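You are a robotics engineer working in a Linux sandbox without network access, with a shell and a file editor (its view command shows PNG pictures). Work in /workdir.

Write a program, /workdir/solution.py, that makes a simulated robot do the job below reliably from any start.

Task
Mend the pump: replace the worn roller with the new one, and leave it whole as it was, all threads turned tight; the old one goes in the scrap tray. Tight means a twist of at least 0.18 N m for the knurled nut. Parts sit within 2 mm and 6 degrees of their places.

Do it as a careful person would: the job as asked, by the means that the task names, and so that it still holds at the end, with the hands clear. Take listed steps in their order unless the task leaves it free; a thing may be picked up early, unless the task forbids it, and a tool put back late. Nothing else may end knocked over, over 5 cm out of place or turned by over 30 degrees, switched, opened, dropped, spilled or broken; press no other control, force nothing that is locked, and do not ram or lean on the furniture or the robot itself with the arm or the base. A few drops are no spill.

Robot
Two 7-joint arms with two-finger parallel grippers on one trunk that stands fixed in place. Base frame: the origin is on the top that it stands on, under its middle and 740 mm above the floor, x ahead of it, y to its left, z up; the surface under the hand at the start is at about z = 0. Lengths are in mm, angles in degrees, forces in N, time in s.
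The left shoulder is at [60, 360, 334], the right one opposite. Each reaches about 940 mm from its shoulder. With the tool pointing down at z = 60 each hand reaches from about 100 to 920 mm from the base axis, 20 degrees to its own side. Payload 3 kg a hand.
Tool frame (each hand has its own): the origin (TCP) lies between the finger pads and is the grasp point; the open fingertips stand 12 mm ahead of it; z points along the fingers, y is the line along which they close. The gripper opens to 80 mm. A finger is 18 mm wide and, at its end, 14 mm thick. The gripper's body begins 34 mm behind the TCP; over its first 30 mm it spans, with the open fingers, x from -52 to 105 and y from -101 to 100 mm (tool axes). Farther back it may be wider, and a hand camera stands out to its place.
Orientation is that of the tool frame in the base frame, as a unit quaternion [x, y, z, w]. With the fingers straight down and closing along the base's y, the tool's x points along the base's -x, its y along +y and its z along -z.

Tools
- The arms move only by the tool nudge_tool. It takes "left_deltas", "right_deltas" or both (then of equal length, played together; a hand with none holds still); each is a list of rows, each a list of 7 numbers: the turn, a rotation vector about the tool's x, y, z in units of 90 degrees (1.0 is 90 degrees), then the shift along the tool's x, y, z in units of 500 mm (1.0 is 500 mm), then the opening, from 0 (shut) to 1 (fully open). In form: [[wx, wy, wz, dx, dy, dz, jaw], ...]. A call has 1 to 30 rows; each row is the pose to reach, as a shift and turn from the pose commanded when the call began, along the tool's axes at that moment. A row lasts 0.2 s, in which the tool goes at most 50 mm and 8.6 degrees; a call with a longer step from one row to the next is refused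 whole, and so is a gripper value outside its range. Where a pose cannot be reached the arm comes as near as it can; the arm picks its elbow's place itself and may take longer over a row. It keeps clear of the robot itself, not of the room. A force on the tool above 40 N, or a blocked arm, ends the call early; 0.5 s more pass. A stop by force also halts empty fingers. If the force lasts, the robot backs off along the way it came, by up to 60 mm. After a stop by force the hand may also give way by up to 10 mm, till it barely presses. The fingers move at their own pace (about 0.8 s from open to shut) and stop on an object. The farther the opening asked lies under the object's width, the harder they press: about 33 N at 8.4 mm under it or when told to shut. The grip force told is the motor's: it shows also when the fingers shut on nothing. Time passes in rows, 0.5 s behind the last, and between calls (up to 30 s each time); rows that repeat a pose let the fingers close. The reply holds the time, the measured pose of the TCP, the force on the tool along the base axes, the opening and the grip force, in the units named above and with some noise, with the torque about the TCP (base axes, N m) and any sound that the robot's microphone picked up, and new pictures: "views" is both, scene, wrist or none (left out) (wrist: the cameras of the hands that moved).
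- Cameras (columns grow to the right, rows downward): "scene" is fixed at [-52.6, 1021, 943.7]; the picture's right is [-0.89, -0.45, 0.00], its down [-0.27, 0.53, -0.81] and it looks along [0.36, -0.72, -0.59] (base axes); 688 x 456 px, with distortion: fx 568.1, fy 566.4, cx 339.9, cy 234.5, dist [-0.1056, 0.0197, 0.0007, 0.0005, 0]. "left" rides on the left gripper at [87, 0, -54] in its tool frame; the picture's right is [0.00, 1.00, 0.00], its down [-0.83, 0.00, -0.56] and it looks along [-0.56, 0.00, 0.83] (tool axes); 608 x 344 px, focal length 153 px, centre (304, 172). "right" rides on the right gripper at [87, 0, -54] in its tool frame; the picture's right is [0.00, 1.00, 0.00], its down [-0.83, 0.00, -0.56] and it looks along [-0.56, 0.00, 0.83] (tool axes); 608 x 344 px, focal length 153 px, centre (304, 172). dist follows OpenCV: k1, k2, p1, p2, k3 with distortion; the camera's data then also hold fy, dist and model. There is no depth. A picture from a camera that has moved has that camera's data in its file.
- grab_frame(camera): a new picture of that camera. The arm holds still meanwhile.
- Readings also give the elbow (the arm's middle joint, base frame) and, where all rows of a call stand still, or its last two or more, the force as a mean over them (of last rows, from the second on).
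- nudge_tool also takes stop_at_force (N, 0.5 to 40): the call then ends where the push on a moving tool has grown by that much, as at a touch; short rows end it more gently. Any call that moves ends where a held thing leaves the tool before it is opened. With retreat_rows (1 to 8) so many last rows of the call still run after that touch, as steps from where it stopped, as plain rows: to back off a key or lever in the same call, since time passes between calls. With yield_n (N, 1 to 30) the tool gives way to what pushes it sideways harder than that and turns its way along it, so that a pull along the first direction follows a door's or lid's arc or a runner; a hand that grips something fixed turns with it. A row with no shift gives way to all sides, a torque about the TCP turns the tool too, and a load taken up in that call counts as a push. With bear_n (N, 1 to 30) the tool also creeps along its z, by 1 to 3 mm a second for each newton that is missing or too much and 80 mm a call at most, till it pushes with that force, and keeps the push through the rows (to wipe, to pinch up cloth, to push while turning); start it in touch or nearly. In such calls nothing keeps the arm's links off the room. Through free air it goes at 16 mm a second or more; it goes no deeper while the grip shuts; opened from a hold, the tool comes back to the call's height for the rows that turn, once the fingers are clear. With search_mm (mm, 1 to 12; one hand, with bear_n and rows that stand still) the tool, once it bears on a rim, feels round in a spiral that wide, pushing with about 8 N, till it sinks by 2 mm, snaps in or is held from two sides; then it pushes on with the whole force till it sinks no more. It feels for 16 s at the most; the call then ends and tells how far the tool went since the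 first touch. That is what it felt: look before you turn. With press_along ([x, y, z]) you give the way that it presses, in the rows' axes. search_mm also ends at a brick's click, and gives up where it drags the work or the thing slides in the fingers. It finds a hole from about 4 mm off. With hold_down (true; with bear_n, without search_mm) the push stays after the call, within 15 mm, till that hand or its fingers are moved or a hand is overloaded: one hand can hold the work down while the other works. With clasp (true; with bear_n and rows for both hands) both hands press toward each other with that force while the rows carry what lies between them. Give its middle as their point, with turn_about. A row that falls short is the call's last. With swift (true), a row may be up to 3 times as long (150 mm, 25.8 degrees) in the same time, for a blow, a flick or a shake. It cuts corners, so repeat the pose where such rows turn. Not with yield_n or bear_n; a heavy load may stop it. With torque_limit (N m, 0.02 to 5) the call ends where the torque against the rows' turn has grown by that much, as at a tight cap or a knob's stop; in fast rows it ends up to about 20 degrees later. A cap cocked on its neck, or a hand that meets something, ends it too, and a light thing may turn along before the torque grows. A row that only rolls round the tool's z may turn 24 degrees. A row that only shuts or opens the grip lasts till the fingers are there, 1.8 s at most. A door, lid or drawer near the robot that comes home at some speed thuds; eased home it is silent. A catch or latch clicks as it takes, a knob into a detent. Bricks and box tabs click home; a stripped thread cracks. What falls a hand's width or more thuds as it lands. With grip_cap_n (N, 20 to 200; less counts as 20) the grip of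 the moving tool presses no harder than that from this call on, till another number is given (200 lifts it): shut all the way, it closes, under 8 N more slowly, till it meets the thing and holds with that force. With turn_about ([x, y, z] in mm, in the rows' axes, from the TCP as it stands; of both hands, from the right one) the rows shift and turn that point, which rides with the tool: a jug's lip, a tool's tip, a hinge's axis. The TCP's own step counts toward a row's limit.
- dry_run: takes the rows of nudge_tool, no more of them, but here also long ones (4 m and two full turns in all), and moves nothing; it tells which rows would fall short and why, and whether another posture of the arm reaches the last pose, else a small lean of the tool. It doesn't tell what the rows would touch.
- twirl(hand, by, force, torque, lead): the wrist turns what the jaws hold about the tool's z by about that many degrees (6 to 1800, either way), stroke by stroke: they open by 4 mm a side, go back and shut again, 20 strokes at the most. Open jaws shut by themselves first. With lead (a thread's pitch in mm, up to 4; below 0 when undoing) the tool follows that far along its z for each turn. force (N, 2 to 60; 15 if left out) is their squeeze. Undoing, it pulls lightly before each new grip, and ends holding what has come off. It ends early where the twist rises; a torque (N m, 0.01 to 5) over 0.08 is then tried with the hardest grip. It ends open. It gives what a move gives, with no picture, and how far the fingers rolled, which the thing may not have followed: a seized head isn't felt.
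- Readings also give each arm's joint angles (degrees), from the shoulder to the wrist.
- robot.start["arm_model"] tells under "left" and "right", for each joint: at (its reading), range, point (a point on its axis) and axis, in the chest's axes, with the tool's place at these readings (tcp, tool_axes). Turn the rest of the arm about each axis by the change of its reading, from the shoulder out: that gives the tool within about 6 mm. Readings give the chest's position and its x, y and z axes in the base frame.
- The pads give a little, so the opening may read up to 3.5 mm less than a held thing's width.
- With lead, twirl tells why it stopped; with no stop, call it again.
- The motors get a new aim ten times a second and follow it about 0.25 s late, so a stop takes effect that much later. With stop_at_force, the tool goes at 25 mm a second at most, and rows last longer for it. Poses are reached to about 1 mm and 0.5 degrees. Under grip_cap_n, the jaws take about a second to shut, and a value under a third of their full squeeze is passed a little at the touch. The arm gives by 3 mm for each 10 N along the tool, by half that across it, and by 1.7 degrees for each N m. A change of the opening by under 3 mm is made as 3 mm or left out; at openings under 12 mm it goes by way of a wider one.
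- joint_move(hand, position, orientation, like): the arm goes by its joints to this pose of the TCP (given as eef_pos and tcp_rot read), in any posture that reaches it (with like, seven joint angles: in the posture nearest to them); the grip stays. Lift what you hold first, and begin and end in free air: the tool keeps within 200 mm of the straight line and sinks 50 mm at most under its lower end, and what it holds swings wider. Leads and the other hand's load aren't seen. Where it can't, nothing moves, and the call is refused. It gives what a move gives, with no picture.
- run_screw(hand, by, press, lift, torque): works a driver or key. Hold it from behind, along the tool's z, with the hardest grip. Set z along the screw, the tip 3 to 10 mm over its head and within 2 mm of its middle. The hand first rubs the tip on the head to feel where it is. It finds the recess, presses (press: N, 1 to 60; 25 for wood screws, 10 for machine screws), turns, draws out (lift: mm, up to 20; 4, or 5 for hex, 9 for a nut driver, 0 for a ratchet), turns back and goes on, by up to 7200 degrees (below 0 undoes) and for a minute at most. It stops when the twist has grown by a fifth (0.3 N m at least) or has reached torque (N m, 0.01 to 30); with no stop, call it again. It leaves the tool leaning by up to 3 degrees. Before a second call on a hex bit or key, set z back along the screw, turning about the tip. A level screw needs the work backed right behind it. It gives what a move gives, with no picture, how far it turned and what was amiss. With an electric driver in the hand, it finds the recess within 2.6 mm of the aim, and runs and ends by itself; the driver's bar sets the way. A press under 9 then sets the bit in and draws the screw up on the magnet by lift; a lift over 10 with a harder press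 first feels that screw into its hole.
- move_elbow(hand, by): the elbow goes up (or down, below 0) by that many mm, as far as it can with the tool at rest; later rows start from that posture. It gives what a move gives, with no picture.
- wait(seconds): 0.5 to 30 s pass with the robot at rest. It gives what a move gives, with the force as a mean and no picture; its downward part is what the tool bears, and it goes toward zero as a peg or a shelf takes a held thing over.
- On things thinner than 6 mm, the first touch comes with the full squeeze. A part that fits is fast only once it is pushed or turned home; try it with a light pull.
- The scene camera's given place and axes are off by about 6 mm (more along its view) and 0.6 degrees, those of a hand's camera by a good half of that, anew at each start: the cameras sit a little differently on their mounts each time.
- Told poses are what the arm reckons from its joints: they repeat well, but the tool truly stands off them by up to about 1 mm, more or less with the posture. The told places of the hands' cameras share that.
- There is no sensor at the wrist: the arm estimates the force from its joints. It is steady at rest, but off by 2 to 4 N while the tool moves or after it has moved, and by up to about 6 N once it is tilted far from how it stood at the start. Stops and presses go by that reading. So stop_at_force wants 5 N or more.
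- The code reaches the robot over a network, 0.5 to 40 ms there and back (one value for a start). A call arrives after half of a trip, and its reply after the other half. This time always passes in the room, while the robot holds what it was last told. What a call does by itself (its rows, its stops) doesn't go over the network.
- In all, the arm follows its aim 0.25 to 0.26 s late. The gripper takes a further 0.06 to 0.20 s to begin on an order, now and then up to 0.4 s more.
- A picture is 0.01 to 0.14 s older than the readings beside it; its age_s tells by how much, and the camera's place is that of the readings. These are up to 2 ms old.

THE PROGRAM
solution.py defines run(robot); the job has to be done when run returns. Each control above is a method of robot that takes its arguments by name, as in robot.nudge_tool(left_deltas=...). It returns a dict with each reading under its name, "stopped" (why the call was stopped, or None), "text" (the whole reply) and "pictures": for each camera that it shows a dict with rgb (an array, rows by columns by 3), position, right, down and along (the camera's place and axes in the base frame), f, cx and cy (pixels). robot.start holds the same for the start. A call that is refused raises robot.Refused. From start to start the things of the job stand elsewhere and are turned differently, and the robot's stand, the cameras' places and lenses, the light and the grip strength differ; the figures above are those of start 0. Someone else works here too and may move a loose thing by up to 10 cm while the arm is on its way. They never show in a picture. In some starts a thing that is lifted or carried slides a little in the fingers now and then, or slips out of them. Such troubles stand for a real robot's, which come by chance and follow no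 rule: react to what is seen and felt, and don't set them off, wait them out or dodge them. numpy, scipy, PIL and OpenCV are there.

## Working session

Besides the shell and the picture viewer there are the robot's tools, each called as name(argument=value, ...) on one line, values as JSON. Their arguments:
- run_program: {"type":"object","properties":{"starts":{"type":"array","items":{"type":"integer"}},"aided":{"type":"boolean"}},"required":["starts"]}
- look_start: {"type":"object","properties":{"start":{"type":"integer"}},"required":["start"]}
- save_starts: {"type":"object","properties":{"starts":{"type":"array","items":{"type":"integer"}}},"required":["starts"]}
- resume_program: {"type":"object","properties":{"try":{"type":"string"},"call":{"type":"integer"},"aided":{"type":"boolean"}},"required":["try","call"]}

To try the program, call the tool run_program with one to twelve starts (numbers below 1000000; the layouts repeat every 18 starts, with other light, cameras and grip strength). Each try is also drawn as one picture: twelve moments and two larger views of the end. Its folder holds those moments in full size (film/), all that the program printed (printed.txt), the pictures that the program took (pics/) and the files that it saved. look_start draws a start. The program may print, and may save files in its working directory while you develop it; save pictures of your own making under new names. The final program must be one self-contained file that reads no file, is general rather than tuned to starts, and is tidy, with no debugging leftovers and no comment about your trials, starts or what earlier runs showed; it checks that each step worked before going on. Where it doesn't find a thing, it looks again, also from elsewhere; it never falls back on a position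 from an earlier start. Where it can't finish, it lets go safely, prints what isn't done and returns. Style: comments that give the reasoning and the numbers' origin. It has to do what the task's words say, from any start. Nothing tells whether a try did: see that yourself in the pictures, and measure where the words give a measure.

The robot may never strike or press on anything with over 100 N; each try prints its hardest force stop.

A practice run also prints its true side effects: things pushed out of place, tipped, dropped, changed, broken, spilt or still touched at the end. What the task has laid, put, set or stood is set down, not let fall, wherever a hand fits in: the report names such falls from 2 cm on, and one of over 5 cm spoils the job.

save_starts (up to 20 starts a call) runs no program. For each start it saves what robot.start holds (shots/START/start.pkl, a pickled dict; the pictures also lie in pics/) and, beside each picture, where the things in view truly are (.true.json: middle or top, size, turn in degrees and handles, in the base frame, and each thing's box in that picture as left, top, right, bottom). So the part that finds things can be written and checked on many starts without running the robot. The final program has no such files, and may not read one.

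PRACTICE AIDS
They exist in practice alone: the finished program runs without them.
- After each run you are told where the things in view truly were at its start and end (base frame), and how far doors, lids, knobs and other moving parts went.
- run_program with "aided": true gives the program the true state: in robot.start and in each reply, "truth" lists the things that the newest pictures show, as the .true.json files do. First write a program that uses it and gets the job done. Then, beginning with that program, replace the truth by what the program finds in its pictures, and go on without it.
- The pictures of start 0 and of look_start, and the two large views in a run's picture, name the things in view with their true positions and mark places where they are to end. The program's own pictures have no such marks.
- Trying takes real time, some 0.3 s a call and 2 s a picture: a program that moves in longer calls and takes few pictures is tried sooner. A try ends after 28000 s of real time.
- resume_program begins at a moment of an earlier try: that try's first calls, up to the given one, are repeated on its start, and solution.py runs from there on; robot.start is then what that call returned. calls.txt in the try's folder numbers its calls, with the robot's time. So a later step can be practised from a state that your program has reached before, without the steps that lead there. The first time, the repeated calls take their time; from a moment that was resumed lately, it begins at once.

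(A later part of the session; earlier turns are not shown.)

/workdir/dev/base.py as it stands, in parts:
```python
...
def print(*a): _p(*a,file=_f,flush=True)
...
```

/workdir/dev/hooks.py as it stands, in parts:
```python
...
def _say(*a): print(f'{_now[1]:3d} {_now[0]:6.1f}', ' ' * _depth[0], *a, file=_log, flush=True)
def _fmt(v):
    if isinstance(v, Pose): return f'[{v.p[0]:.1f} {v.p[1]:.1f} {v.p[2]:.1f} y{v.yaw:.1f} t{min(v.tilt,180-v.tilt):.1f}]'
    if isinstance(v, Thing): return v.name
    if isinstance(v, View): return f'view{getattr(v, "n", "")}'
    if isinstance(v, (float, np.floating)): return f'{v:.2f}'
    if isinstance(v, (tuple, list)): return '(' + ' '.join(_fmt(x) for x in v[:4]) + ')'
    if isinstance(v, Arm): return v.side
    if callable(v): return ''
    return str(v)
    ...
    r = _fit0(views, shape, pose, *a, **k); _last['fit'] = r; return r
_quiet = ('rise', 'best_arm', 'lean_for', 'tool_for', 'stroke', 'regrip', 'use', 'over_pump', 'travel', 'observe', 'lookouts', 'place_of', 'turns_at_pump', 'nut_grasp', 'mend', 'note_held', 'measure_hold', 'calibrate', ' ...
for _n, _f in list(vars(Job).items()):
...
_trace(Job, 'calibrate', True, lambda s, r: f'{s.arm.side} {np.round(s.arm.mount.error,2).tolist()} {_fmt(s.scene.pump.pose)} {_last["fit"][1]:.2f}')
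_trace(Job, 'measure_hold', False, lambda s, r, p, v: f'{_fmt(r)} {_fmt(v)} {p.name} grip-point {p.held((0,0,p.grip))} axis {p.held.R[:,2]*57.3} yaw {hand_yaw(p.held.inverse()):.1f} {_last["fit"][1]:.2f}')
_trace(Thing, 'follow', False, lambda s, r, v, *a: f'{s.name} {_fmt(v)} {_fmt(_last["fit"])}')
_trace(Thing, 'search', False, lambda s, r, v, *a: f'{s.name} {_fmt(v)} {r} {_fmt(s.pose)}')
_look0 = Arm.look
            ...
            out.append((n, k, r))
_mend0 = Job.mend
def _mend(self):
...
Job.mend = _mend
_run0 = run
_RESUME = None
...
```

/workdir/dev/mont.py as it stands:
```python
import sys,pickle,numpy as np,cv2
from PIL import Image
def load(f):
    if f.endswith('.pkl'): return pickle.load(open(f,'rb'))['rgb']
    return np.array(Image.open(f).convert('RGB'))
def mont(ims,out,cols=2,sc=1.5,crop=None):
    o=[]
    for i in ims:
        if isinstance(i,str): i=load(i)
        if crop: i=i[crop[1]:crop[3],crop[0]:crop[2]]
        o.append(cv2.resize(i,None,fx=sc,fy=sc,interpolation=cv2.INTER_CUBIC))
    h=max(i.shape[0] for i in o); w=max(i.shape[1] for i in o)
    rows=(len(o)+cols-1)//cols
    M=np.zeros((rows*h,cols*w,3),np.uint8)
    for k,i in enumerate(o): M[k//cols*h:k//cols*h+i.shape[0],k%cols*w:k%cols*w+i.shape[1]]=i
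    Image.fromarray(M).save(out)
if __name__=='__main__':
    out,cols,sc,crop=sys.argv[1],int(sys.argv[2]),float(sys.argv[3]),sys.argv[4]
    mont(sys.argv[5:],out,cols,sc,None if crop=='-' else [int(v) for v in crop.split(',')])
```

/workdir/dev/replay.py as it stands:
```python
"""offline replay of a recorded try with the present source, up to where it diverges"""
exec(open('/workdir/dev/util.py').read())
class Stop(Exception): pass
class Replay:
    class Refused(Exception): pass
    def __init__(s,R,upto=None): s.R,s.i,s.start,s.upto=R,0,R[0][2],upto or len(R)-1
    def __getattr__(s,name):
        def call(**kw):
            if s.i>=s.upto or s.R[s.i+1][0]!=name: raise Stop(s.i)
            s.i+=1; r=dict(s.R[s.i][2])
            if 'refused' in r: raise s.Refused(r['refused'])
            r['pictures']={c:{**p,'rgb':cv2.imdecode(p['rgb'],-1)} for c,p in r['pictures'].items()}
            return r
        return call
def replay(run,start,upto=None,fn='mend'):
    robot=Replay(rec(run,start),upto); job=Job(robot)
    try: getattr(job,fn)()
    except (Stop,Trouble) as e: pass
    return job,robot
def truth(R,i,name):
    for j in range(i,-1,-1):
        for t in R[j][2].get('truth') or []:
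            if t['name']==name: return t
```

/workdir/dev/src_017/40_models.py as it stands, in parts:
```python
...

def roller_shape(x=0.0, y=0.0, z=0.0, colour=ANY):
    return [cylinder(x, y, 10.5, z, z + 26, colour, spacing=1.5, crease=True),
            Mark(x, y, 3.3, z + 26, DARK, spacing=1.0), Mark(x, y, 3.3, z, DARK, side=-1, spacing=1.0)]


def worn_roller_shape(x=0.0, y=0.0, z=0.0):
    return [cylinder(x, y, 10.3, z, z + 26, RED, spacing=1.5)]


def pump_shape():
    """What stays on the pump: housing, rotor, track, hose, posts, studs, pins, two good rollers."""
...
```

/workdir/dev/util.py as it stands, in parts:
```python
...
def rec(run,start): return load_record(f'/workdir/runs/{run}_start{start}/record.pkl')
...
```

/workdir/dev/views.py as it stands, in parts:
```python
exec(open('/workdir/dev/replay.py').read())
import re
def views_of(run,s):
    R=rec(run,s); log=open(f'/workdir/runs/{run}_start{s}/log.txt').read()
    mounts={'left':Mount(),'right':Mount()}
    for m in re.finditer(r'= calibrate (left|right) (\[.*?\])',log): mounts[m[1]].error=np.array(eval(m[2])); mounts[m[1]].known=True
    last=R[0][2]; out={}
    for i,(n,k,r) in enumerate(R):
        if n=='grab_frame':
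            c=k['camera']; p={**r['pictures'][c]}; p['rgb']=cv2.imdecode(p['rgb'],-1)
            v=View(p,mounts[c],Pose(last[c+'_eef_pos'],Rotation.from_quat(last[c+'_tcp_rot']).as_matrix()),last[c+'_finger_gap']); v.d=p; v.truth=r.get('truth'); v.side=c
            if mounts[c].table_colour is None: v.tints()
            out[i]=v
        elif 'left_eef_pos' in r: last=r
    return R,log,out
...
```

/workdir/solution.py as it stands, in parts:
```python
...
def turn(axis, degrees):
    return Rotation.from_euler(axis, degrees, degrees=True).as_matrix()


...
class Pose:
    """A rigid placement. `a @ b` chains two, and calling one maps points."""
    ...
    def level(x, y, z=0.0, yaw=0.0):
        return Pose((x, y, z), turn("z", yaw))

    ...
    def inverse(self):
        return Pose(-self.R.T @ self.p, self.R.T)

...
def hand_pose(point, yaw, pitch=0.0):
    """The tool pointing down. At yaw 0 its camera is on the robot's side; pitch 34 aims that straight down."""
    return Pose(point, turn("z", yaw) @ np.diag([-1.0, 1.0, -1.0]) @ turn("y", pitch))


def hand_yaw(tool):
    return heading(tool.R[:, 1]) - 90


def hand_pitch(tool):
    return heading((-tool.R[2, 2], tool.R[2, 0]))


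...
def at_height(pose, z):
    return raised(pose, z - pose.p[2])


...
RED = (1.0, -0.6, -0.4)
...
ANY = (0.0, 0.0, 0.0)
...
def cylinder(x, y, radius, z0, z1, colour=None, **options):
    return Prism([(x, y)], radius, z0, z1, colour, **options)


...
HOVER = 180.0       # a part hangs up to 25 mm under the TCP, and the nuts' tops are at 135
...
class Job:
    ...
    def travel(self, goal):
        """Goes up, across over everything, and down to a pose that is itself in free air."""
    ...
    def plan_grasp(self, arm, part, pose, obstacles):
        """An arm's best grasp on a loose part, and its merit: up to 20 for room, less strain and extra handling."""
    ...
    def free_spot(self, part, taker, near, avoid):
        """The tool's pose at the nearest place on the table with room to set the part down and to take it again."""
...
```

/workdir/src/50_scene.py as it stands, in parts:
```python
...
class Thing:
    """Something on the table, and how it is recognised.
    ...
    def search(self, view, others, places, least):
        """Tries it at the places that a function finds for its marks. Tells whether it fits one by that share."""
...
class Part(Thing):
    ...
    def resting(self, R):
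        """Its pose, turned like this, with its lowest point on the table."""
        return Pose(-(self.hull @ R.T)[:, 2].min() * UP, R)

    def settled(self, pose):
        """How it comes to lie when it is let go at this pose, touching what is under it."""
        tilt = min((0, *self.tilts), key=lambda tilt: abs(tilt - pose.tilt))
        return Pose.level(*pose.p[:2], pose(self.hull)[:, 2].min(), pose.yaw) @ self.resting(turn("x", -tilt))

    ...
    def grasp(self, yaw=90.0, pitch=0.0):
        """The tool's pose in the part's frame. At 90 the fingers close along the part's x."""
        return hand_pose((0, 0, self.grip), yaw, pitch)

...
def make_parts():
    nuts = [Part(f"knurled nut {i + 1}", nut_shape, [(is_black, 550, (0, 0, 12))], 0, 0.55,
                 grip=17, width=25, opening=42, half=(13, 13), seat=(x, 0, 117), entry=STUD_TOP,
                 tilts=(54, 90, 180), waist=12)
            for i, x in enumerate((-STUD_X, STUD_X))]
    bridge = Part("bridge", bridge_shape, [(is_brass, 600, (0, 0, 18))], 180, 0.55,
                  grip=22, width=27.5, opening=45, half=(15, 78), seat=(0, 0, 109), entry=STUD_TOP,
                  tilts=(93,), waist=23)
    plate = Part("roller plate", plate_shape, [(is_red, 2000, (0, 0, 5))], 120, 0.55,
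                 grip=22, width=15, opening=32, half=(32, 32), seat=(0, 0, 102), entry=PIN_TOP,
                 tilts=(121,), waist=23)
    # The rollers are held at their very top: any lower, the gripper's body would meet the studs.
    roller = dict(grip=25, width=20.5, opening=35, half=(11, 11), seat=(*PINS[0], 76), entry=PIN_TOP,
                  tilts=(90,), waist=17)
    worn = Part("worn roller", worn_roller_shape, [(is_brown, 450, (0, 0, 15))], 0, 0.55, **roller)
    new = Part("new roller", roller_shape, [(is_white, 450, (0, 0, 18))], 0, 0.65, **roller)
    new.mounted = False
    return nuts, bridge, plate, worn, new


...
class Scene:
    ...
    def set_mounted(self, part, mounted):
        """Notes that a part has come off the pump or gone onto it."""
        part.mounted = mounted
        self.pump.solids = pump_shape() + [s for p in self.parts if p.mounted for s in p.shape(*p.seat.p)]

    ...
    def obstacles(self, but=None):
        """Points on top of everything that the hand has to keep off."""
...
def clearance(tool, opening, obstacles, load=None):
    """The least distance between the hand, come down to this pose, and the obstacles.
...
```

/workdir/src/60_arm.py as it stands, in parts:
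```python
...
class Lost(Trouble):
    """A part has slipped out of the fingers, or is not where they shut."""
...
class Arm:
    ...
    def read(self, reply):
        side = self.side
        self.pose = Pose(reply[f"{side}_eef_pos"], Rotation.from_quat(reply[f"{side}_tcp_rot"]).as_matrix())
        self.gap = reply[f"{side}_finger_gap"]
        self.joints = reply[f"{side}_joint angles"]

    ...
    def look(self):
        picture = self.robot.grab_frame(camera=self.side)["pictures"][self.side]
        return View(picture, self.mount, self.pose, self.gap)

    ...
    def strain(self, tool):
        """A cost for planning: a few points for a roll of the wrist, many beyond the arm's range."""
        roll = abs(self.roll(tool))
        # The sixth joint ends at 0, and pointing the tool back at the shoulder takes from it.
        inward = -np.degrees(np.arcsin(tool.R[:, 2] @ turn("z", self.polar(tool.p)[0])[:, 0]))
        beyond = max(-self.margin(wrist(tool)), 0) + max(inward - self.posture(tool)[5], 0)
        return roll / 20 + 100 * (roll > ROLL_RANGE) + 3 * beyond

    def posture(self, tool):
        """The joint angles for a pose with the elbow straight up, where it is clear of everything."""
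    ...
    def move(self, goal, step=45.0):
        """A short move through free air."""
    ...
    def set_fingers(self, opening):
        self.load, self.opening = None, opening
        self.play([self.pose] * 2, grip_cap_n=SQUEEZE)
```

View /tmp/m.png

```bash
cd /workdir && python3 - <<'E'
p='/workdir/src/40_models.py'; s=open(p).read()
s=s.replace('''def roller_shape(x=0.0, y=0.0, z=0.0, colour=ANY):
    return [cylinder(x, y, 10.5, z, z + 26, colour, spacing=1.5, crease=True),''','''def roller_shape(x=0.0, y=0.0, z=0.0):
    return [cylinder(x, y, 10.5, z, z + 26, ANY, spacing=1.5, crease=True),''')
s=s.replace('''def worn_roller_shape(x=0.0, y=0.0, z=0.0):
    return [cylinder(x, y, 10.3, z, z + 26, RED, spacing=1.5)]


''','')
open(p,'w').write(s)
p='/workdir/src/50_scene.py'; s=open(p).read()
s=s.replace('worn_roller_shape, [(is_brown, 450, (0, 0, 15))], 0, 0.55','roller_shape, [(is_brown, 450, (0, 0, 15))], 0, 0.6')
open(p,'w').write(s)
p='/workdir/src/60_arm.py'; s=open(p).read()
s=s.replace("# The sixth joint ends at 0, and","# The sixth joint ends at -33, and").replace("max(inward - self.posture(tool)[5], 0)","max(inward - self.posture(tool)[5] - 25, 0)")
open(p,'w').write(s)
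p='/workdir/dev/hooks.py'; s=open(p).read()
a=s.index('_mend0 = Job.mend'); b=s.index('_run0 = run')
s=s[:a]+'#INJECT\n'+s[b:]
s=s.replace("_quiet = ('rise',","_quiet = ('serves', 'steps', 'turn_nut', 'persist', 'rise',")
s=s.replace("""f'{_fmt(r)} {_fmt(v)} {p.name} grip-point""","""f'{_fmt(v)} {p.name} grip-point""")
s=s.replace("""lambda s, r, v, *a: f'{s.name} {_fmt(v)} {r} {_fmt(s.pose)}')""","""lambda s, r, v, *a: f'{s.name} {_fmt(v)} {r} {_fmt(s.pose)} ' + ' '.join(_cands))
_cands = []
_best0 = best_fit
def best_fit(*a, **k):
    r = _best0(*a, **k)
    if r[0] is not None: _cands.append(f'{r[0].p[0]:.0f},{r[0].p[1]:.0f},{r[0].p[2]:.0f}/t{r[0].tilt:.0f}:{r[1]:.2f}')
    return r
_search0 = Thing.search
def _search(self, *a):
    _cands.clear(); return _search0(self, *a)
Thing.search = _search""")
s=s.replace("t{min(v.tilt,180-v.tilt):.1f}]'","t{v.tilt:.1f}]'")
open(p,'w').write(s)
E
cat > dev/inj_tumble.py <<'E'
_dropped = set(); _bring0 = Job.bring
def _bring(self, part, *a):
    _bring0(self, part, *a)
    if part.name in _dropped: return
    _dropped.add(part.name); arm = self.arm
    rng = np.random.default_rng(int(abs(arm.robot.start['left_eef_pos'][0] * 10)) + len(_dropped))
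    spot = self.free_spot(part, arm, self.scene.pump.pose.p, [])
    self.travel(at_height(spot, HOVER))
    pitch = rng.choice([0, 40, 50, 60, 70, -40]); z = rng.uniform(90, 150)
    goal = hand_pose((*spot.p[:2], z), hand_yaw(spot), pitch)
    if arm.strain(goal) > 10 or clearance(goal, 60, self.scene.obstacles()) < 5: goal = at_height(spot, z)
    arm.move(goal); _say('DROP', part.name, _fmt(goal))
    arm.set_fingers(60)
    raise Lost('dropped on purpose')
Job.bring = _bring
E
cat > build.sh <<'E'
#!/bin/bash
# build.sh [dev [injection]]
cd /workdir; cat src/*.py > solution.py
if [ "$1" = dev ]; then
  if [ -n "$2" ]; then sed "/^#INJECT/r dev/inj_$2.py" dev/hooks.py >> solution.py; else cat dev/hooks.py >> solution.py; fi
fi
python3 -m py_compile solution.py && wc -l solution.py
E
./build.sh dev tumble; python3 -m pyflakes solution.py 2>/dev/null | head
cat > /tmp/a.py <<'E'
exec(open('/workdir/dev/replay.py').read())
import time
for s in (38,41):
    t=time.time(); job,robot=replay('017',s,fn='survey'); print(s,robot.i,time.time()-t, job.arm.side)
    sc=job.scene
    for part in sc.parts:
        part.held=part.grasp(90).inverse(); 
        t=time.time(); tool=job.free_spot(part,job.arm,sc.pump.pose.p,[]); print(part.name,tool.p,round(hand_yaw(tool)),round(time.time()-t,1))
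        part.pose=part.settled(tool@part.held); part.held=None; sc.set_mounted(part,False)
    for part in sc.parts:
        for tilt in part.tilts:
            pose=Pose.level(*part.pose.p[:2],0,40)@part.resting(turn('x',-tilt))
            g,m=job.plan_grasp(job.arm,part,pose,sc.obstacles(part))
            if g is None: print(part.name,tilt,None); continue
            part.held=g.inverse()@pose; t=time.time()
            tool=job.free_spot(part,job.arm,sc.pump.pose.p,[]); put=tool@part.held; part.held=None
            print(part.name,tilt,'pick',g.p,round(hand_pitch(g)),round(m),'put',tool.p,round(hand_pitch(tool)),round(put.tilt),'->',round(part.settled(put).tilt),round(time.time()-t,1))
E
python3 /tmp/a.py
```

```text
1710 solution.py
38 32 5.438609838485718 right
knurled nut 1 [ 340. -140.   17.] 83 0.6
knurled nut 2 [ 400. -160.   17.] 15 0.7
bridge [320. -20.  22.] -232 0.3
roller plate [ 460. -200.   22.] 67 0.8
worn roller [ 400. -240.   25.] 34 0.9
new roller [380. -80.  25.] 26 0.7
knurled nut 1 54 pick [ 333.76 -132.56   17.  ] -22 3 put [ 542.78 -199.83   14.03] 32 0 -> 0 1.5
knurled nut 1 90 pick [ 332.29 -130.81   17.  ] 25 -20 put [ 455.11 -299.45   17.26] -22 43 -> 54 1.5
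knurled nut 1 180 pick [ 340. -140.   17.] -22 0 put [ 519.15 -260.44   17.18] 50 108 -> 90 1.8
knurled nut 2 54 pick [ 393.76 -152.56   17.  ] -22 1 put [ 542.78 -199.83   14.03] 32 0 -> 0 1.5
knurled nut 2 90 pick [ 392.29 -150.81   17.  ] -22 1 put [ 520.53 -199.96   15.26] 50 18 -> 0 1.9
knurled nut 2 180 pick [ 400. -160.   17.] -22 -2 put [ 519.15 -260.44   17.18] 50 108 -> 90 1.9
bridge 93 pick [305.24  -2.41  17.  ] 0 -47 put [ 558.06 -229.97   24.27] -22 71 -> 93 1.4
roller plate 121 pick [ 447.33 -184.9    17.  ] 0 -11 put [ 507.27 -266.56   32.16] 50 71 -> 121 1.8
worn roller 90 pick [ 389.07 -226.98   17.  ] 25 -11 put [ 522.74 -173.74   24.03] -22 43 -> 0 1.6
new roller 90 pick [369.07 -66.98  17.  ] 25 -23 put [383.8  -74.32  24.03] -22 43 -> 0 0.9
41 25 2.4472434520721436 left
knurled nut 1 [240.  40.  17.] 14 0.3
knurled nut 2 [480. 320.  17.] -140 0.4
bridge [420. 360.  22.] -75 0.4
roller plate [300. -40.  22.] -74 0.4
worn roller [380. -80.  25.] -129 0.5
new roller [220. -20.  25.] -112 0.5
knurled nut 1 54 None
knurled nut 1 90 pick [232.29  49.19  17.  ] 25 -165 put [544.88 419.33  17.26] -22 43 -> 54 1.3
knurled nut 1 180 None
knurled nut 2 54 None
knurled nut 2 90 None
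knurled nut 2 180 None
bridge 93 pick [405.24 377.59  17.  ] 0 -2 put [530.09 330.89  28.85] 50 43 -> 0 1.0
roller plate 121 None
worn roller 90 pick [369.07 -66.98  17.  ] -22 9 put [540.9  360.24  21.42] 50 18 -> 0 1.3
new roller 90 pick [209.07  -6.98  17.  ] -22 3 put [540.9  360.24  21.42] 50 18 -> 0 1.2
```

run_program(starts=[54,55,56,59,61,62,63,64,68,69,70,71], aided=true)

```text
start 54: the program ran to its end; ended at 1421 s after 852 calls; force stops 0; side effects: none; picture: runs/018_start54/film.png
truly, at the start (base frame, mm): media pump middle [278.0, 132.0, 65.0], turned -38.0 degrees; roller middle [301.0, 129.0, 89.0], turned -38.0 degrees; roller middle [269.0, 154.0, 89.0], turned -38.0 degrees; roller middle [348.0, -120.0, 13.0], turned -138.0 degrees; roller plate middle [274.0, 127.0, 116.0], turned -38.0 degrees; bearing bridge middle [278.0, 132.0, 121.0], turned -38.0 degrees; knurled nut middle [226.0, 173.0, 126.0], turned -38.0 degrees; knurled nut middle [330.0, 91.0, 126.0], turned -38.0 degrees; worn roller middle [263.0, 113.0, 89.0], turned -38.0 degrees; scrap tray top [224.0, -209.0, 4.0], turned -9.0 degrees; leaflet middle [610.0, -41.0, 133.0], turned -109.0 degrees
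truly, at the end (base frame, mm): media pump middle [278.0, 132.0, 65.0], turned -38.0 degrees; roller middle [301.0, 129.0, 89.0], turned -38.0 degrees; roller middle [269.0, 154.0, 89.0], turned -38.0 degrees; roller middle [263.0, 113.0, 89.0], turned -151.0 degrees; roller plate middle [274.0, 127.0, 116.0], turned -38.0 degrees; bearing bridge middle [278.0, 132.0, 121.0], turned 142.0 degrees; knurled nut middle [226.0, 173.0, 126.0], turned 177.0 degrees; knurled nut middle [330.0, 91.0, 126.0], turned 82.0 degrees; worn roller middle [224.0, -207.0, 17.0], turned 24.0 degrees; scrap tray top [224.0, -209.0, 4.0], turned -9.0 degrees

start 55: the program ran to its end; ended at 499 s after 289 calls; force stops 0; side effects: none; picture: runs/018_start55/film.png
truly, at the start (base frame, mm): media pump middle [274.0, 240.0, 65.0], turned -72.0 degrees; roller middle [292.0, 224.0, 89.0], turned -72.0 degrees; roller middle [279.0, 264.0, 89.0], turned -72.0 degrees; roller middle [238.0, -125.0, 13.0], turned -54.0 degrees; roller plate middle [268.0, 239.0, 116.0], turned -72.0 degrees; bearing bridge middle [274.0, 240.0, 121.0], turned -72.0 degrees; knurled nut middle [254.0, 303.0, 126.0], turned -72.0 degrees; knurled nut middle [294.0, 178.0, 126.0], turned -72.0 degrees; worn roller middle [251.0, 233.0, 89.0], turned -72.0 degrees; scrap tray top [366.0, -33.0, 4.0], turned -6.0 degrees; leaflet middle [557.0, 266.0, 133.0], turned -77.0 degrees; scrap tray middle [366.0, -33.0, 15.0], turned -6.0 degrees
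truly, at the end (base frame, mm): media pump middle [274.0, 240.0, 65.0], turned -72.0 degrees; roller middle [292.0, 224.0, 89.0], turned -72.0 degrees; roller middle [279.0, 264.0, 89.0], turned -72.0 degrees; roller middle [238.0, -125.0, 13.0], turned -54.0 degrees; roller plate middle [268.0, 238.0, 116.0], turned -72.0 degrees; bearing bridge middle [196.0, 90.0, 12.0], turned -162.0 degrees; knurled nut middle [-49.0, 259.0, 13.0], turned 115.0 degrees; knurled nut middle [360.0, 61.0, 9.0], turned 84.0 degrees; worn roller middle [251.0, 233.0, 89.0], turned -72.0 degrees; scrap tray top [366.0, -33.0, 4.0], turned -6.0 degrees
Stopped: there is no room for the hand round the bridge. Not done: take off the bridge; take off the roller plate; scrap the worn roller; fit the new roller; fit the roller plate; fit the bridge; tighten the knurled nut 1; tighten the knurled nut 2.

start 56: the program ran to its end; ended at 474 s after 278 calls; force stops 0; side effects: none; picture: runs/018_start56/film.png
truly, at the start (base frame, mm): media pump middle [220.0, 139.0, 65.0], turned -47.0 degrees; roller middle [336.0, -83.0, 13.0], turned -139.0 degrees; roller plate middle [216.0, 135.0, 116.0], turned -47.0 degrees; bearing bridge middle [220.0, 139.0, 121.0], turned -47.0 degrees; knurled nut middle [176.0, 188.0, 126.0], turned -47.0 degrees; knurled nut middle [265.0, 91.0, 126.0], turned -47.0 degrees; worn roller middle [203.0, 123.0, 89.0], turned -47.0 degrees; scrap tray top [206.0, -158.0, 4.0], turned -60.0 degrees; leaflet middle [508.0, 152.0, 133.0], turned -78.0 degrees
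truly, at the end (base frame, mm): media pump middle [220.0, 139.0, 65.0], turned -47.0 degrees; roller middle [367.0, -142.0, 13.0], turned -126.0 degrees; roller plate middle [216.0, 135.0, 116.0], turned -47.0 degrees; bearing bridge middle [374.0, -109.0, 12.0], turned 25.0 degrees; knurled nut middle [340.0, -171.0, 9.0], turned 105.0 degrees; knurled nut middle [380.0, -180.0, 9.0], turned 126.0 degrees; worn roller middle [203.0, 123.0, 89.0], turned -47.0 degrees; scrap tray top [206.0, -158.0, 4.0], turned -60.0 degrees
Stopped: the bridge is nowhere to be seen. Not done: take off the bridge; take off the roller plate; scrap the worn roller; fit the new roller; fit the roller plate; fit the bridge; tighten the knurled nut 1; tighten the knurled nut 2.

start 59: the program ran to its end; ended at 504 s after 300 calls; force stops 0; side effects: none; picture: runs/018_start59/film.png
truly, at the start (base frame, mm): media pump middle [379.0, 148.0, 65.0], turned -76.0 degrees; roller middle [396.0, 131.0, 89.0], turned -76.0 degrees; roller middle [385.0, 171.0, 89.0], turned -76.0 degrees; roller middle [381.0, -20.0, 13.0], turned 64.0 degrees; roller plate middle [373.0, 146.0, 116.0], turned -76.0 degrees; bearing bridge middle [379.0, 148.0, 121.0], turned -76.0 degrees; knurled nut middle [363.0, 212.0, 126.0], turned -76.0 degrees; knurled nut middle [395.0, 84.0, 126.0], turned -76.0 degrees; worn roller middle [356.0, 142.0, 89.0], turned -76.0 degrees; scrap tray top [260.0, -197.0, 4.0], turned -145.0 degrees; leaflet middle [636.0, -9.0, 133.0], turned -92.0 degrees
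truly, at the end (base frame, mm): media pump middle [379.0, 148.0, 65.0], turned -76.0 degrees; roller middle [396.0, 131.0, 89.0], turned -76.0 degrees; roller middle [385.0, 171.0, 89.0], turned -76.0 degrees; roller middle [381.0, -20.0, 13.0], turned 64.0 degrees; roller plate middle [316.0, -125.0, 18.0], turned -155.0 degrees; bearing bridge middle [199.0, 21.0, 12.0], turned -83.0 degrees; knurled nut middle [439.0, 340.0, 9.0], turned 69.0 degrees; knurled nut middle [259.0, 1.0, 9.0], turned -161.0 degrees; worn roller middle [356.0, 142.0, 89.0], turned -76.0 degrees; scrap tray top [260.0, -197.0, 4.0], turned -145.0 degrees
Stopped: there is no room for the hand round the roller plate. Not done: take off the roller plate; scrap the worn roller; fit the new roller; fit the roller plate; fit the bridge; tighten the knurled nut 1; tighten the knurled nut 2.

start 61: the program ran to its end; ended at 656 s after 361 calls; force stops 0; side effects: none; picture: runs/018_start61/film.png
truly, at the start (base frame, mm): media pump middle [209.0, 55.0, 65.0], turned -94.0 degrees; roller middle [439.0, 191.0, 13.0], turned 145.0 degrees; roller plate middle [203.0, 55.0, 116.0], turned -94.0 degrees; bearing bridge middle [209.0, 55.0, 121.0], turned -94.0 degrees; knurled nut middle [213.0, 121.0, 126.0], turned -94.0 degrees; knurled nut middle [205.0, -11.0, 126.0], turned -94.0 degrees; worn roller middle [185.0, 56.0, 89.0], turned -94.0 degrees; scrap tray top [379.0, -40.0, 4.0], turned -34.0 degrees; leaflet middle [610.0, 147.0, 133.0], turned -90.0 degrees; scrap tray middle [379.0, -40.0, 15.0], turned -34.0 degrees
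truly, at the end (base frame, mm): roller middle [439.0, 191.0, 13.0], turned 145.0 degrees; knurled nut middle [361.0, 179.0, 9.0], turned -55.0 degrees; knurled nut middle [297.0, -196.0, 13.0], turned 38.0 degrees; scrap tray top [379.0, -40.0, 4.0], turned -34.0 degrees
Stopped: the knurled nut 2 could not be picked up. Not done: take off the knurled nut 2; take off the bridge; take off the roller plate; scrap the worn roller; fit the new roller; fit the roller plate; fit the bridge; tighten the knurled nut 1; tighten the knurled nut 2.

start 62: the program ran to its end; ended at 688 s after 404 calls; force stops 0; side effects: none; picture: runs/018_start62/film.png
truly, at the start (base frame, mm): media pump middle [357.0, 19.0, 65.0], turned -76.0 degrees; roller middle [373.0, 2.0, 89.0], turned -76.0 degrees; roller middle [364.0, 42.0, 89.0], turned -76.0 degrees; roller middle [215.0, -4.0, 13.0], turned 109.0 degrees; roller plate middle [351.0, 18.0, 116.0], turned -76.0 degrees; bearing bridge middle [357.0, 19.0, 121.0], turned -76.0 degrees; knurled nut middle [341.0, 83.0, 126.0], turned -76.0 degrees; knurled nut middle [372.0, -45.0, 126.0], turned -76.0 degrees; worn roller middle [333.0, 14.0, 89.0], turned -76.0 degrees; scrap tray top [350.0, -240.0, 4.0], turned -90.0 degrees; leaflet middle [605.0, -32.0, 133.0], turned -92.0 degrees; scrap tray middle [350.0, -240.0, 15.0], turned -90.0 degrees
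truly, at the end (base frame, mm): media pump middle [357.0, 19.0, 65.0], turned -76.0 degrees; roller middle [373.0, 2.0, 89.0], turned -76.0 degrees; roller middle [363.0, 42.0, 89.0], turned -76.0 degrees; roller middle [222.0, -10.0, 10.0], turned 74.0 degrees; roller plate middle [455.0, -344.0, 14.0], turned -43.0 degrees; bearing bridge middle [340.0, 280.0, 12.0], turned 22.0 degrees; knurled nut middle [378.0, 237.0, 9.0], turned 179.0 degrees; knurled nut middle [179.0, 100.0, 9.0], turned 148.0 degrees; worn roller middle [351.0, -240.0, 17.0], turned -11.0 degrees; scrap tray top [350.0, -240.0, 4.0], turned -90.0 degrees
Stopped: there is no room for the hand round the new roller. Not done: fit the new roller; fit the roller plate; fit the bridge; tighten the knurled nut 1; tighten the knurled nut 2.

start 63: the program ran to its end; ended at 365 s after 217 calls; force stops 0; side effects: none; picture: runs/018_start63/film.png
truly, at the start (base frame, mm): media pump middle [157.0, -69.0, 65.0], turned -105.0 degrees; roller middle [403.0, 99.0, 13.0], turned 161.0 degrees; roller plate middle [151.0, -68.0, 116.0], turned -105.0 degrees; bearing bridge middle [157.0, -69.0, 121.0], turned -105.0 degrees; knurled nut middle [175.0, -6.0, 126.0], turned -105.0 degrees; knurled nut middle [140.0, -133.0, 126.0], turned -105.0 degrees; worn roller middle [134.0, -63.0, 89.0], turned -105.0 degrees; scrap tray top [393.0, 2.0, 4.0], turned 154.0 degrees; leaflet middle [603.0, 130.0, 133.0], turned -89.0 degrees
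truly, at the end (base frame, mm): media pump middle [157.0, -69.0, 65.0], turned -105.0 degrees; roller middle [163.0, -93.0, 89.0], turned -105.0 degrees; roller middle [174.0, -53.0, 89.0], turned -105.0 degrees; roller middle [403.0, 99.0, 13.0], turned 161.0 degrees; roller plate middle [151.0, -68.0, 116.0], turned -105.0 degrees; bearing bridge middle [157.0, -69.0, 121.0], turned -105.0 degrees; knurled nut middle [301.0, -141.0, 9.0], turned -53.0 degrees; knurled nut middle [360.0, -98.0, 13.0], turned 168.0 degrees; worn roller middle [134.0, -63.0, 89.0], turned -105.0 degrees; scrap tray top [393.0, 2.0, 4.0], turned 154.0 degrees
Stopped: there is no room for the hand round the knurled nut 2. Not done: take off the knurled nut 2; take off the bridge; take off the roller plate; scrap the worn roller; fit the new roller; fit the roller plate; fit the bridge; tighten the knurled nut 1; tighten the knurled nut 2.

start 64: the program ran to its end; ended at 305 s after 180 calls; force stops 0; side effects: none; picture: runs/018_start64/film.png
truly, at the start (base frame, mm): media pump middle [336.0, 194.0, 65.0], turned -88.0 degrees; roller middle [348.0, 215.0, 89.0], turned -88.0 degrees; roller middle [184.0, 199.0, 13.0], turned 45.0 degrees; roller plate middle [330.0, 193.0, 116.0], turned -88.0 degrees; bearing bridge middle [336.0, 194.0, 121.0], turned -88.0 degrees; knurled nut middle [334.0, 260.0, 126.0], turned -88.0 degrees; knurled nut middle [338.0, 128.0, 126.0], turned -88.0 degrees; worn roller middle [312.0, 193.0, 89.0], turned -88.0 degrees; scrap tray top [400.0, -40.0, 4.0], turned -90.0 degrees; leaflet middle [587.0, 185.0, 133.0], turned -86.0 degrees; scrap tray middle [400.0, -40.0, 15.0], turned -90.0 degrees
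truly, at the end (base frame, mm): 
Stopped: there is no room for the hand round the knurled nut 1. Not done: take off the knurled nut 1; take off the knurled nut 2; take off the bridge; take off the roller plate; scrap the worn roller; fit the new roller; fit the roller plate; fit the bridge; tighten the knurled nut 1; tighten the knurled nut 2.

start 68: the program ran to its end; ended at 822 s after 466 calls; force stops 0; side effects: none; picture: runs/018_start68/film.png
truly, at the start (base frame, mm): media pump middle [356.0, 342.0, 65.0], turned -74.0 degrees; roller middle [373.0, 325.0, 89.0], turned -74.0 degrees; roller middle [362.0, 365.0, 89.0], turned -74.0 degrees; roller middle [389.0, 4.0, 13.0], turned 85.0 degrees; roller plate middle [350.0, 340.0, 116.0], turned -74.0 degrees; bearing bridge middle [356.0, 342.0, 121.0], turned -74.0 degrees; knurled nut middle [338.0, 405.0, 126.0], turned -74.0 degrees; knurled nut middle [374.0, 278.0, 126.0], turned -74.0 degrees; worn roller middle [333.0, 335.0, 89.0], turned -74.0 degrees; scrap tray top [269.0, 96.0, 4.0], turned 169.0 degrees; leaflet middle [620.0, 252.0, 133.0], turned -74.0 degrees
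truly, at the end (base frame, mm): media pump middle [356.0, 342.0, 65.0], turned -74.0 degrees; roller middle [373.0, 325.0, 89.0], turned -74.0 degrees; roller middle [362.0, 365.0, 89.0], turned -74.0 degrees; roller middle [361.0, 88.0, 10.0], turned 30.0 degrees; roller plate middle [295.0, -17.0, 14.0], turned -111.0 degrees; bearing bridge middle [481.0, 81.0, 12.0], turned 90.0 degrees; knurled nut middle [401.0, 179.0, 9.0], turned 50.0 degrees; knurled nut middle [421.0, 120.0, 9.0], turned 73.0 degrees; worn roller middle [269.0, 94.0, 17.0], turned -144.0 degrees; scrap tray top [269.0, 96.0, 4.0], turned 169.0 degrees
Stopped: there is no room for the hand round the new roller. Not done: fit the new roller; fit the roller plate; fit the bridge; tighten the knurled nut 1; tighten the knurled nut 2.

start 69: the program ran to its end; ended at 624 s after 372 calls; force stops 0; side effects: pu worn was dropped, not set down; picture: runs/018_start69/film.png
truly, at the start (base frame, mm): media pump middle [276.0, 173.0, 65.0], turned -151.0 degrees; roller middle [264.0, 153.0, 89.0], turned -151.0 degrees; roller middle [300.0, 173.0, 89.0], turned -151.0 degrees; roller middle [154.0, 21.0, 13.0], turned 49.0 degrees; roller plate middle [273.0, 178.0, 116.0], turned -151.0 degrees; bearing bridge middle [276.0, 173.0, 121.0], turned -151.0 degrees; knurled nut middle [334.0, 205.0, 126.0], turned -151.0 degrees; knurled nut middle [218.0, 141.0, 126.0], turned -151.0 degrees; worn roller middle [265.0, 194.0, 89.0], turned -151.0 degrees; scrap tray top [283.0, -124.0, 4.0], turned -13.0 degrees; leaflet middle [584.0, 181.0, 133.0], turned -101.0 degrees
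truly, at the end (base frame, mm): media pump middle [276.0, 173.0, 65.0], turned -151.0 degrees; roller middle [264.0, 152.0, 89.0], turned -151.0 degrees; roller middle [300.0, 172.0, 89.0], turned -151.0 degrees; roller middle [154.0, 21.0, 13.0], turned 49.0 degrees; roller plate middle [421.0, -146.0, 14.0], turned 17.0 degrees; bearing bridge middle [340.0, -40.0, 12.0], turned 154.0 degrees; knurled nut middle [340.0, 20.0, 9.0], turned -4.0 degrees; knurled nut middle [220.0, -21.0, 9.0], turned -29.0 degrees; worn roller middle [510.0, -39.0, 10.0], turned 139.0 degrees; scrap tray top [283.0, -124.0, 4.0], turned -13.0 degrees
Stopped: there is no room for the hand round the worn roller. Not done: scrap the worn roller; fit the new roller; fit the roller plate; fit the bridge; tighten the knurled nut 1; tighten the knurled nut 2.

start 70: the program ran to its end; ended at 1213 s after 720 calls; force stops 0; side effects: none; picture: runs/018_start70/film.png
truly, at the start (base frame, mm): media pump middle [280.0, -27.0, 65.0], turned -103.0 degrees; roller middle [154.0, -42.0, 13.0], turned -24.0 degrees; roller plate middle [274.0, -26.0, 116.0], turned -103.0 degrees; bearing bridge middle [280.0, -27.0, 121.0], turned -103.0 degrees; knurled nut middle [295.0, 37.0, 126.0], turned -103.0 degrees; knurled nut middle [265.0, -92.0, 126.0], turned -103.0 degrees; worn roller middle [257.0, -22.0, 89.0], turned -103.0 degrees; scrap tray top [189.0, -272.0, 4.0], turned -179.0 degrees; leaflet middle [526.0, 17.0, 133.0], turned -85.0 degrees
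truly, at the end (base frame, mm): media pump middle [278.0, -27.0, 65.0], turned -105.0 degrees; roller middle [284.0, -50.0, 89.0], turned -105.0 degrees; roller middle [295.0, -10.0, 89.0], turned -105.0 degrees; roller middle [255.0, -21.0, 89.0], turned 143.0 degrees; roller plate middle [272.0, -26.0, 116.0], turned -105.0 degrees; bearing bridge middle [277.0, -28.0, 121.0], turned -105.0 degrees; knurled nut middle [295.0, 37.0, 126.0], turned 32.0 degrees; knurled nut middle [261.0, -91.0, 126.0], turned 31.0 degrees; worn roller middle [211.0, -263.0, 17.0], turned 132.0 degrees; scrap tray top [189.0, -272.0, 4.0], turned -179.0 degrees

start 71: the program ran to its end; ended at 621 s after 373 calls; force stops 0; side effects: pu nut1 on the floor; pu worn was dropped, not set down; picture: runs/018_start71/film.png
truly, at the start (base frame, mm): media pump middle [193.0, 17.0, 65.0], turned -63.0 degrees; roller middle [278.0, -162.0, 13.0], turned 155.0 degrees; roller plate middle [188.0, 14.0, 116.0], turned -63.0 degrees; bearing bridge middle [193.0, 17.0, 121.0], turned -63.0 degrees; knurled nut middle [163.0, 76.0, 126.0], turned -63.0 degrees; knurled nut middle [224.0, -41.0, 126.0], turned -63.0 degrees; worn roller middle [172.0, 6.0, 89.0], turned -63.0 degrees; scrap tray top [404.0, 90.0, 4.0], turned 128.0 degrees; leaflet middle [643.0, -2.0, 133.0], turned -84.0 degrees
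truly, at the end (base frame, mm): 
Stopped: there is no room for the hand round the worn roller. Not done: scrap the worn roller; fit the new roller; fit the roller plate; fit the bridge; tighten the knurled nut 1; tighten the knurled nut 2.
```

```bash
cd /workdir
cat > dev/drops.py <<'E'
import sys,re,glob
exec(open('/workdir/dev/util.py').read())
run=sys.argv[1]
for d in sorted(glob.glob(f'/workdir/runs/{run}_start*')):
    s=int(d.split('start')[1]); R=rec(run,s); L=open(d+'/log.txt').read().split('\n')
    drops=[(j,l) for j,l in enumerate(L) if ' DROP ' in l or ('!! Lost' in l and 'purpose' not in l)]
    for j,l in drops:
        i=int(l.split()[0]); m=re.search(r'DROP (.*) \[(\S+) (\S+) (\S+) y\S+ t(\S+)\]',l)
        if not m: print(s,l[:120]); continue
        name=m[1]; key={'bridge':'bearing bridge','new roller':'roller'}.get(name,re.sub(r' \d','',name)); p=np.array([float(m[2]),float(m[3])])
        seen=[]
        for k in range(i+3,min(i+16,len(R))):
            if R[k][0]=='grab_frame':
                c=[t for t in R[k][2].get('truth') or [] if t['name']==key and t['centre'][2]<60]
                if c: t=min(c,key=lambda t:np.linalg.norm(t['centre'][:2]-p)); seen.append((tuple(t['centre']),t['tilt']))
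        end=next((l2 for l2 in L[j+1:] if ' DROP ' in l2 or '!! Trouble' in l2 or ' END ' in l2),'')
        picks=sum(' pick_up '+name in l2 for l2 in L[j:L.index(end,j+1)])
        first=seen[0] if seen else None
        print(s,i,name[:13].ljust(13),f'z{float(m[4]):.0f} p{180-float(m[5]):.0f}','rest',first and (f'd{np.linalg.norm(first[0][:2]-p):.0f}',first[1]),'moved on' ,seen and round(np.linalg.norm(np.subtract(seen[-1][0],first[0]))),'picks',picks,'|',re.sub(r'.*!! Trouble','',end)[:60] if '!!' in end else '')
E
python3 dev/drops.py 018
```

```text
54 111 knurled nut 1 z119 p0 rest ('d51', 180) moved on 0 picks 3 | 
54 297 knurled nut 2 z113 p0 rest ('d1', 0) moved on 0 picks 1 | 
54 336 bridge        z107 p0 rest ('d0', 0) moved on 0 picks 1 | 
54 372 roller plate  z90 p0 rest ('d5', 0) moved on 0 picks 1 | 
54 433 worn roller   z131 p50 rest ('d7', 90) moved on 0 picks 3 | 
54 539 new roller    z90 p0 rest ('d15', 0) moved on 0 picks 1 | 
55 114 knurled nut 1 z122 p0 rest ('d3', 0) moved on 0 picks 1 | 
55 218 knurled nut 2 z94 p0 rest ('d0', 0) moved on 181 picks 1 | 
55 254 bridge        z105 p40 rest ('d74', 0) moved on 0 picks 1 |  there is no room for the hand round the bridge
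56 115 knurled nut 1 z138 p0 rest ('d0', 0) moved on 0 picks 1 | 
56 217 knurled nut 2 z124 p0 rest ('d1', 0) moved on 0 picks 1 | 
56 258 bridge        z147 p50 rest ('d104', 180) moved on 0 picks 0 |  the bridge is nowhere to be seen
59 104 knurled nut 1 z125 p0 rest ('d1', 0) moved on 0 picks 1 | 
59 209 knurled nut 2 z119 p0 rest ('d1', 0) moved on 0 picks 1 | 
59 248 bridge        z92 p0 rest ('d0', 0) moved on 0 picks 1 | 
59 286 roller plate  z121 p40 rest ('d51', 120) moved on 0 picks 1 |  there is no room for the hand round the roller plate
61 107 knurled nut 1 z116 p0 rest ('d1', 0) moved on 101 picks 1 | 
61 222 knurled nut 2 z139 p60 rest None moved on [] picks 2 |  the knurled nut 2 could not be picked up
62 101 knurled nut 1 z91 p1 rest ('d83', 0) moved on 0 picks 1 | 
62 230 knurled nut 2 z124 p0 rest ('d0', 0) moved on 0 picks 1 | 
62 271 bridge        z93 p0 rest ('d1', 0) moved on 0 picks 1 | 
62 307 roller plate  z107 p0 rest ('d12', 0) moved on 0 picks 1 | 
62 356  603.6   !! Lost the worn roller slipped out of the fingers
62 394 new roller    z127 p0 rest ('d24', 90) moved on 0 picks 1 |  there is no room for the hand round the new roller
63 105 knurled nut 1 z107 p0 rest ('d1', 0) moved on 0 picks 1 | 
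63 207 knurled nut 2 z140 p70 rest ('d2', 90) moved on 0 picks 1 |  there is no room for the hand round the knurled nut 2
64 110 knurled nut 1 z133 p0 rest ('d0', 0) moved on 98 picks 2 |  there is no room for the hand round the knurled nut 1
64 145  247.2     !! Lost the knurled nut 1 slipped out of the fingers
68 149 knurled nut 1 z148 p50 rest ('d21', 0) moved on 0 picks 1 | 
68 256 knurled nut 2 z143 p0 rest ('d0', 0) moved on 0 picks 1 | 
68 293 bridge        z118 p60 rest ('d51', 0) moved on 57 picks 1 | 
68 344 roller plate  z148 p40 rest ('d28', 0) moved on 0 picks 1 | 
68 385 worn roller   z108 p0 rest ('d3', 0) moved on 0 picks 1 | 
68 432 new roller    z107 p40 rest ('d48', 90) moved on 0 picks 1 |  there is no room for the hand round the new roller
69 113 knurled nut 1 z131 p0 rest ('d3', 0) moved on 0 picks 1 | 
69 216 knurled nut 2 z90 p0 rest ('d1', 0) moved on 0 picks 1 | 
69 259 bridge        z138 p0 rest ('d5', 0) moved on 0 picks 1 | 
69 296 roller plate  z121 p70 rest ('d47', 0) moved on 0 picks 1 | 
69 337 worn roller   z131 p40 rest ('d101', 90) moved on 0 picks 1 |  there is no room for the hand round the worn roller
70 101 knurled nut 1 z150 p0 rest ('d1', 0) moved on 0 picks 1 | 
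70 200 knurled nut 2 z132 p0 rest ('d1', 0) moved on 62 picks 1 | 
70 236 bridge        z112 p0 rest ('d1', 0) moved on 0 picks 1 | 
70 275 roller plate  z129 p0 rest ('d6', 0) moved on 0 picks 1 | 
70 309 worn roller   z142 p40 rest ('d33', 90) moved on 0 picks 3 | 
70 396 new roller    z133 p0 rest ('d2', 0) moved on 0 picks 1 | 
71 110 knurled nut 1 z91 p0 rest ('d1', 0) moved on 0 picks 1 | 
71 212 knurled nut 2 z92 p0 rest ('d1', 0) moved on 0 picks 1 | 
71 253 bridge        z150 p40 rest ('d127', 0) moved on 0 picks 1 | 
71 300 roller plate  z92 p40 rest ('d22', 0) moved on 0 picks 1 | 
71 339 worn roller   z144 p40 rest None moved on [] picks 1 |  there is no room for the hand round the worn roller
```

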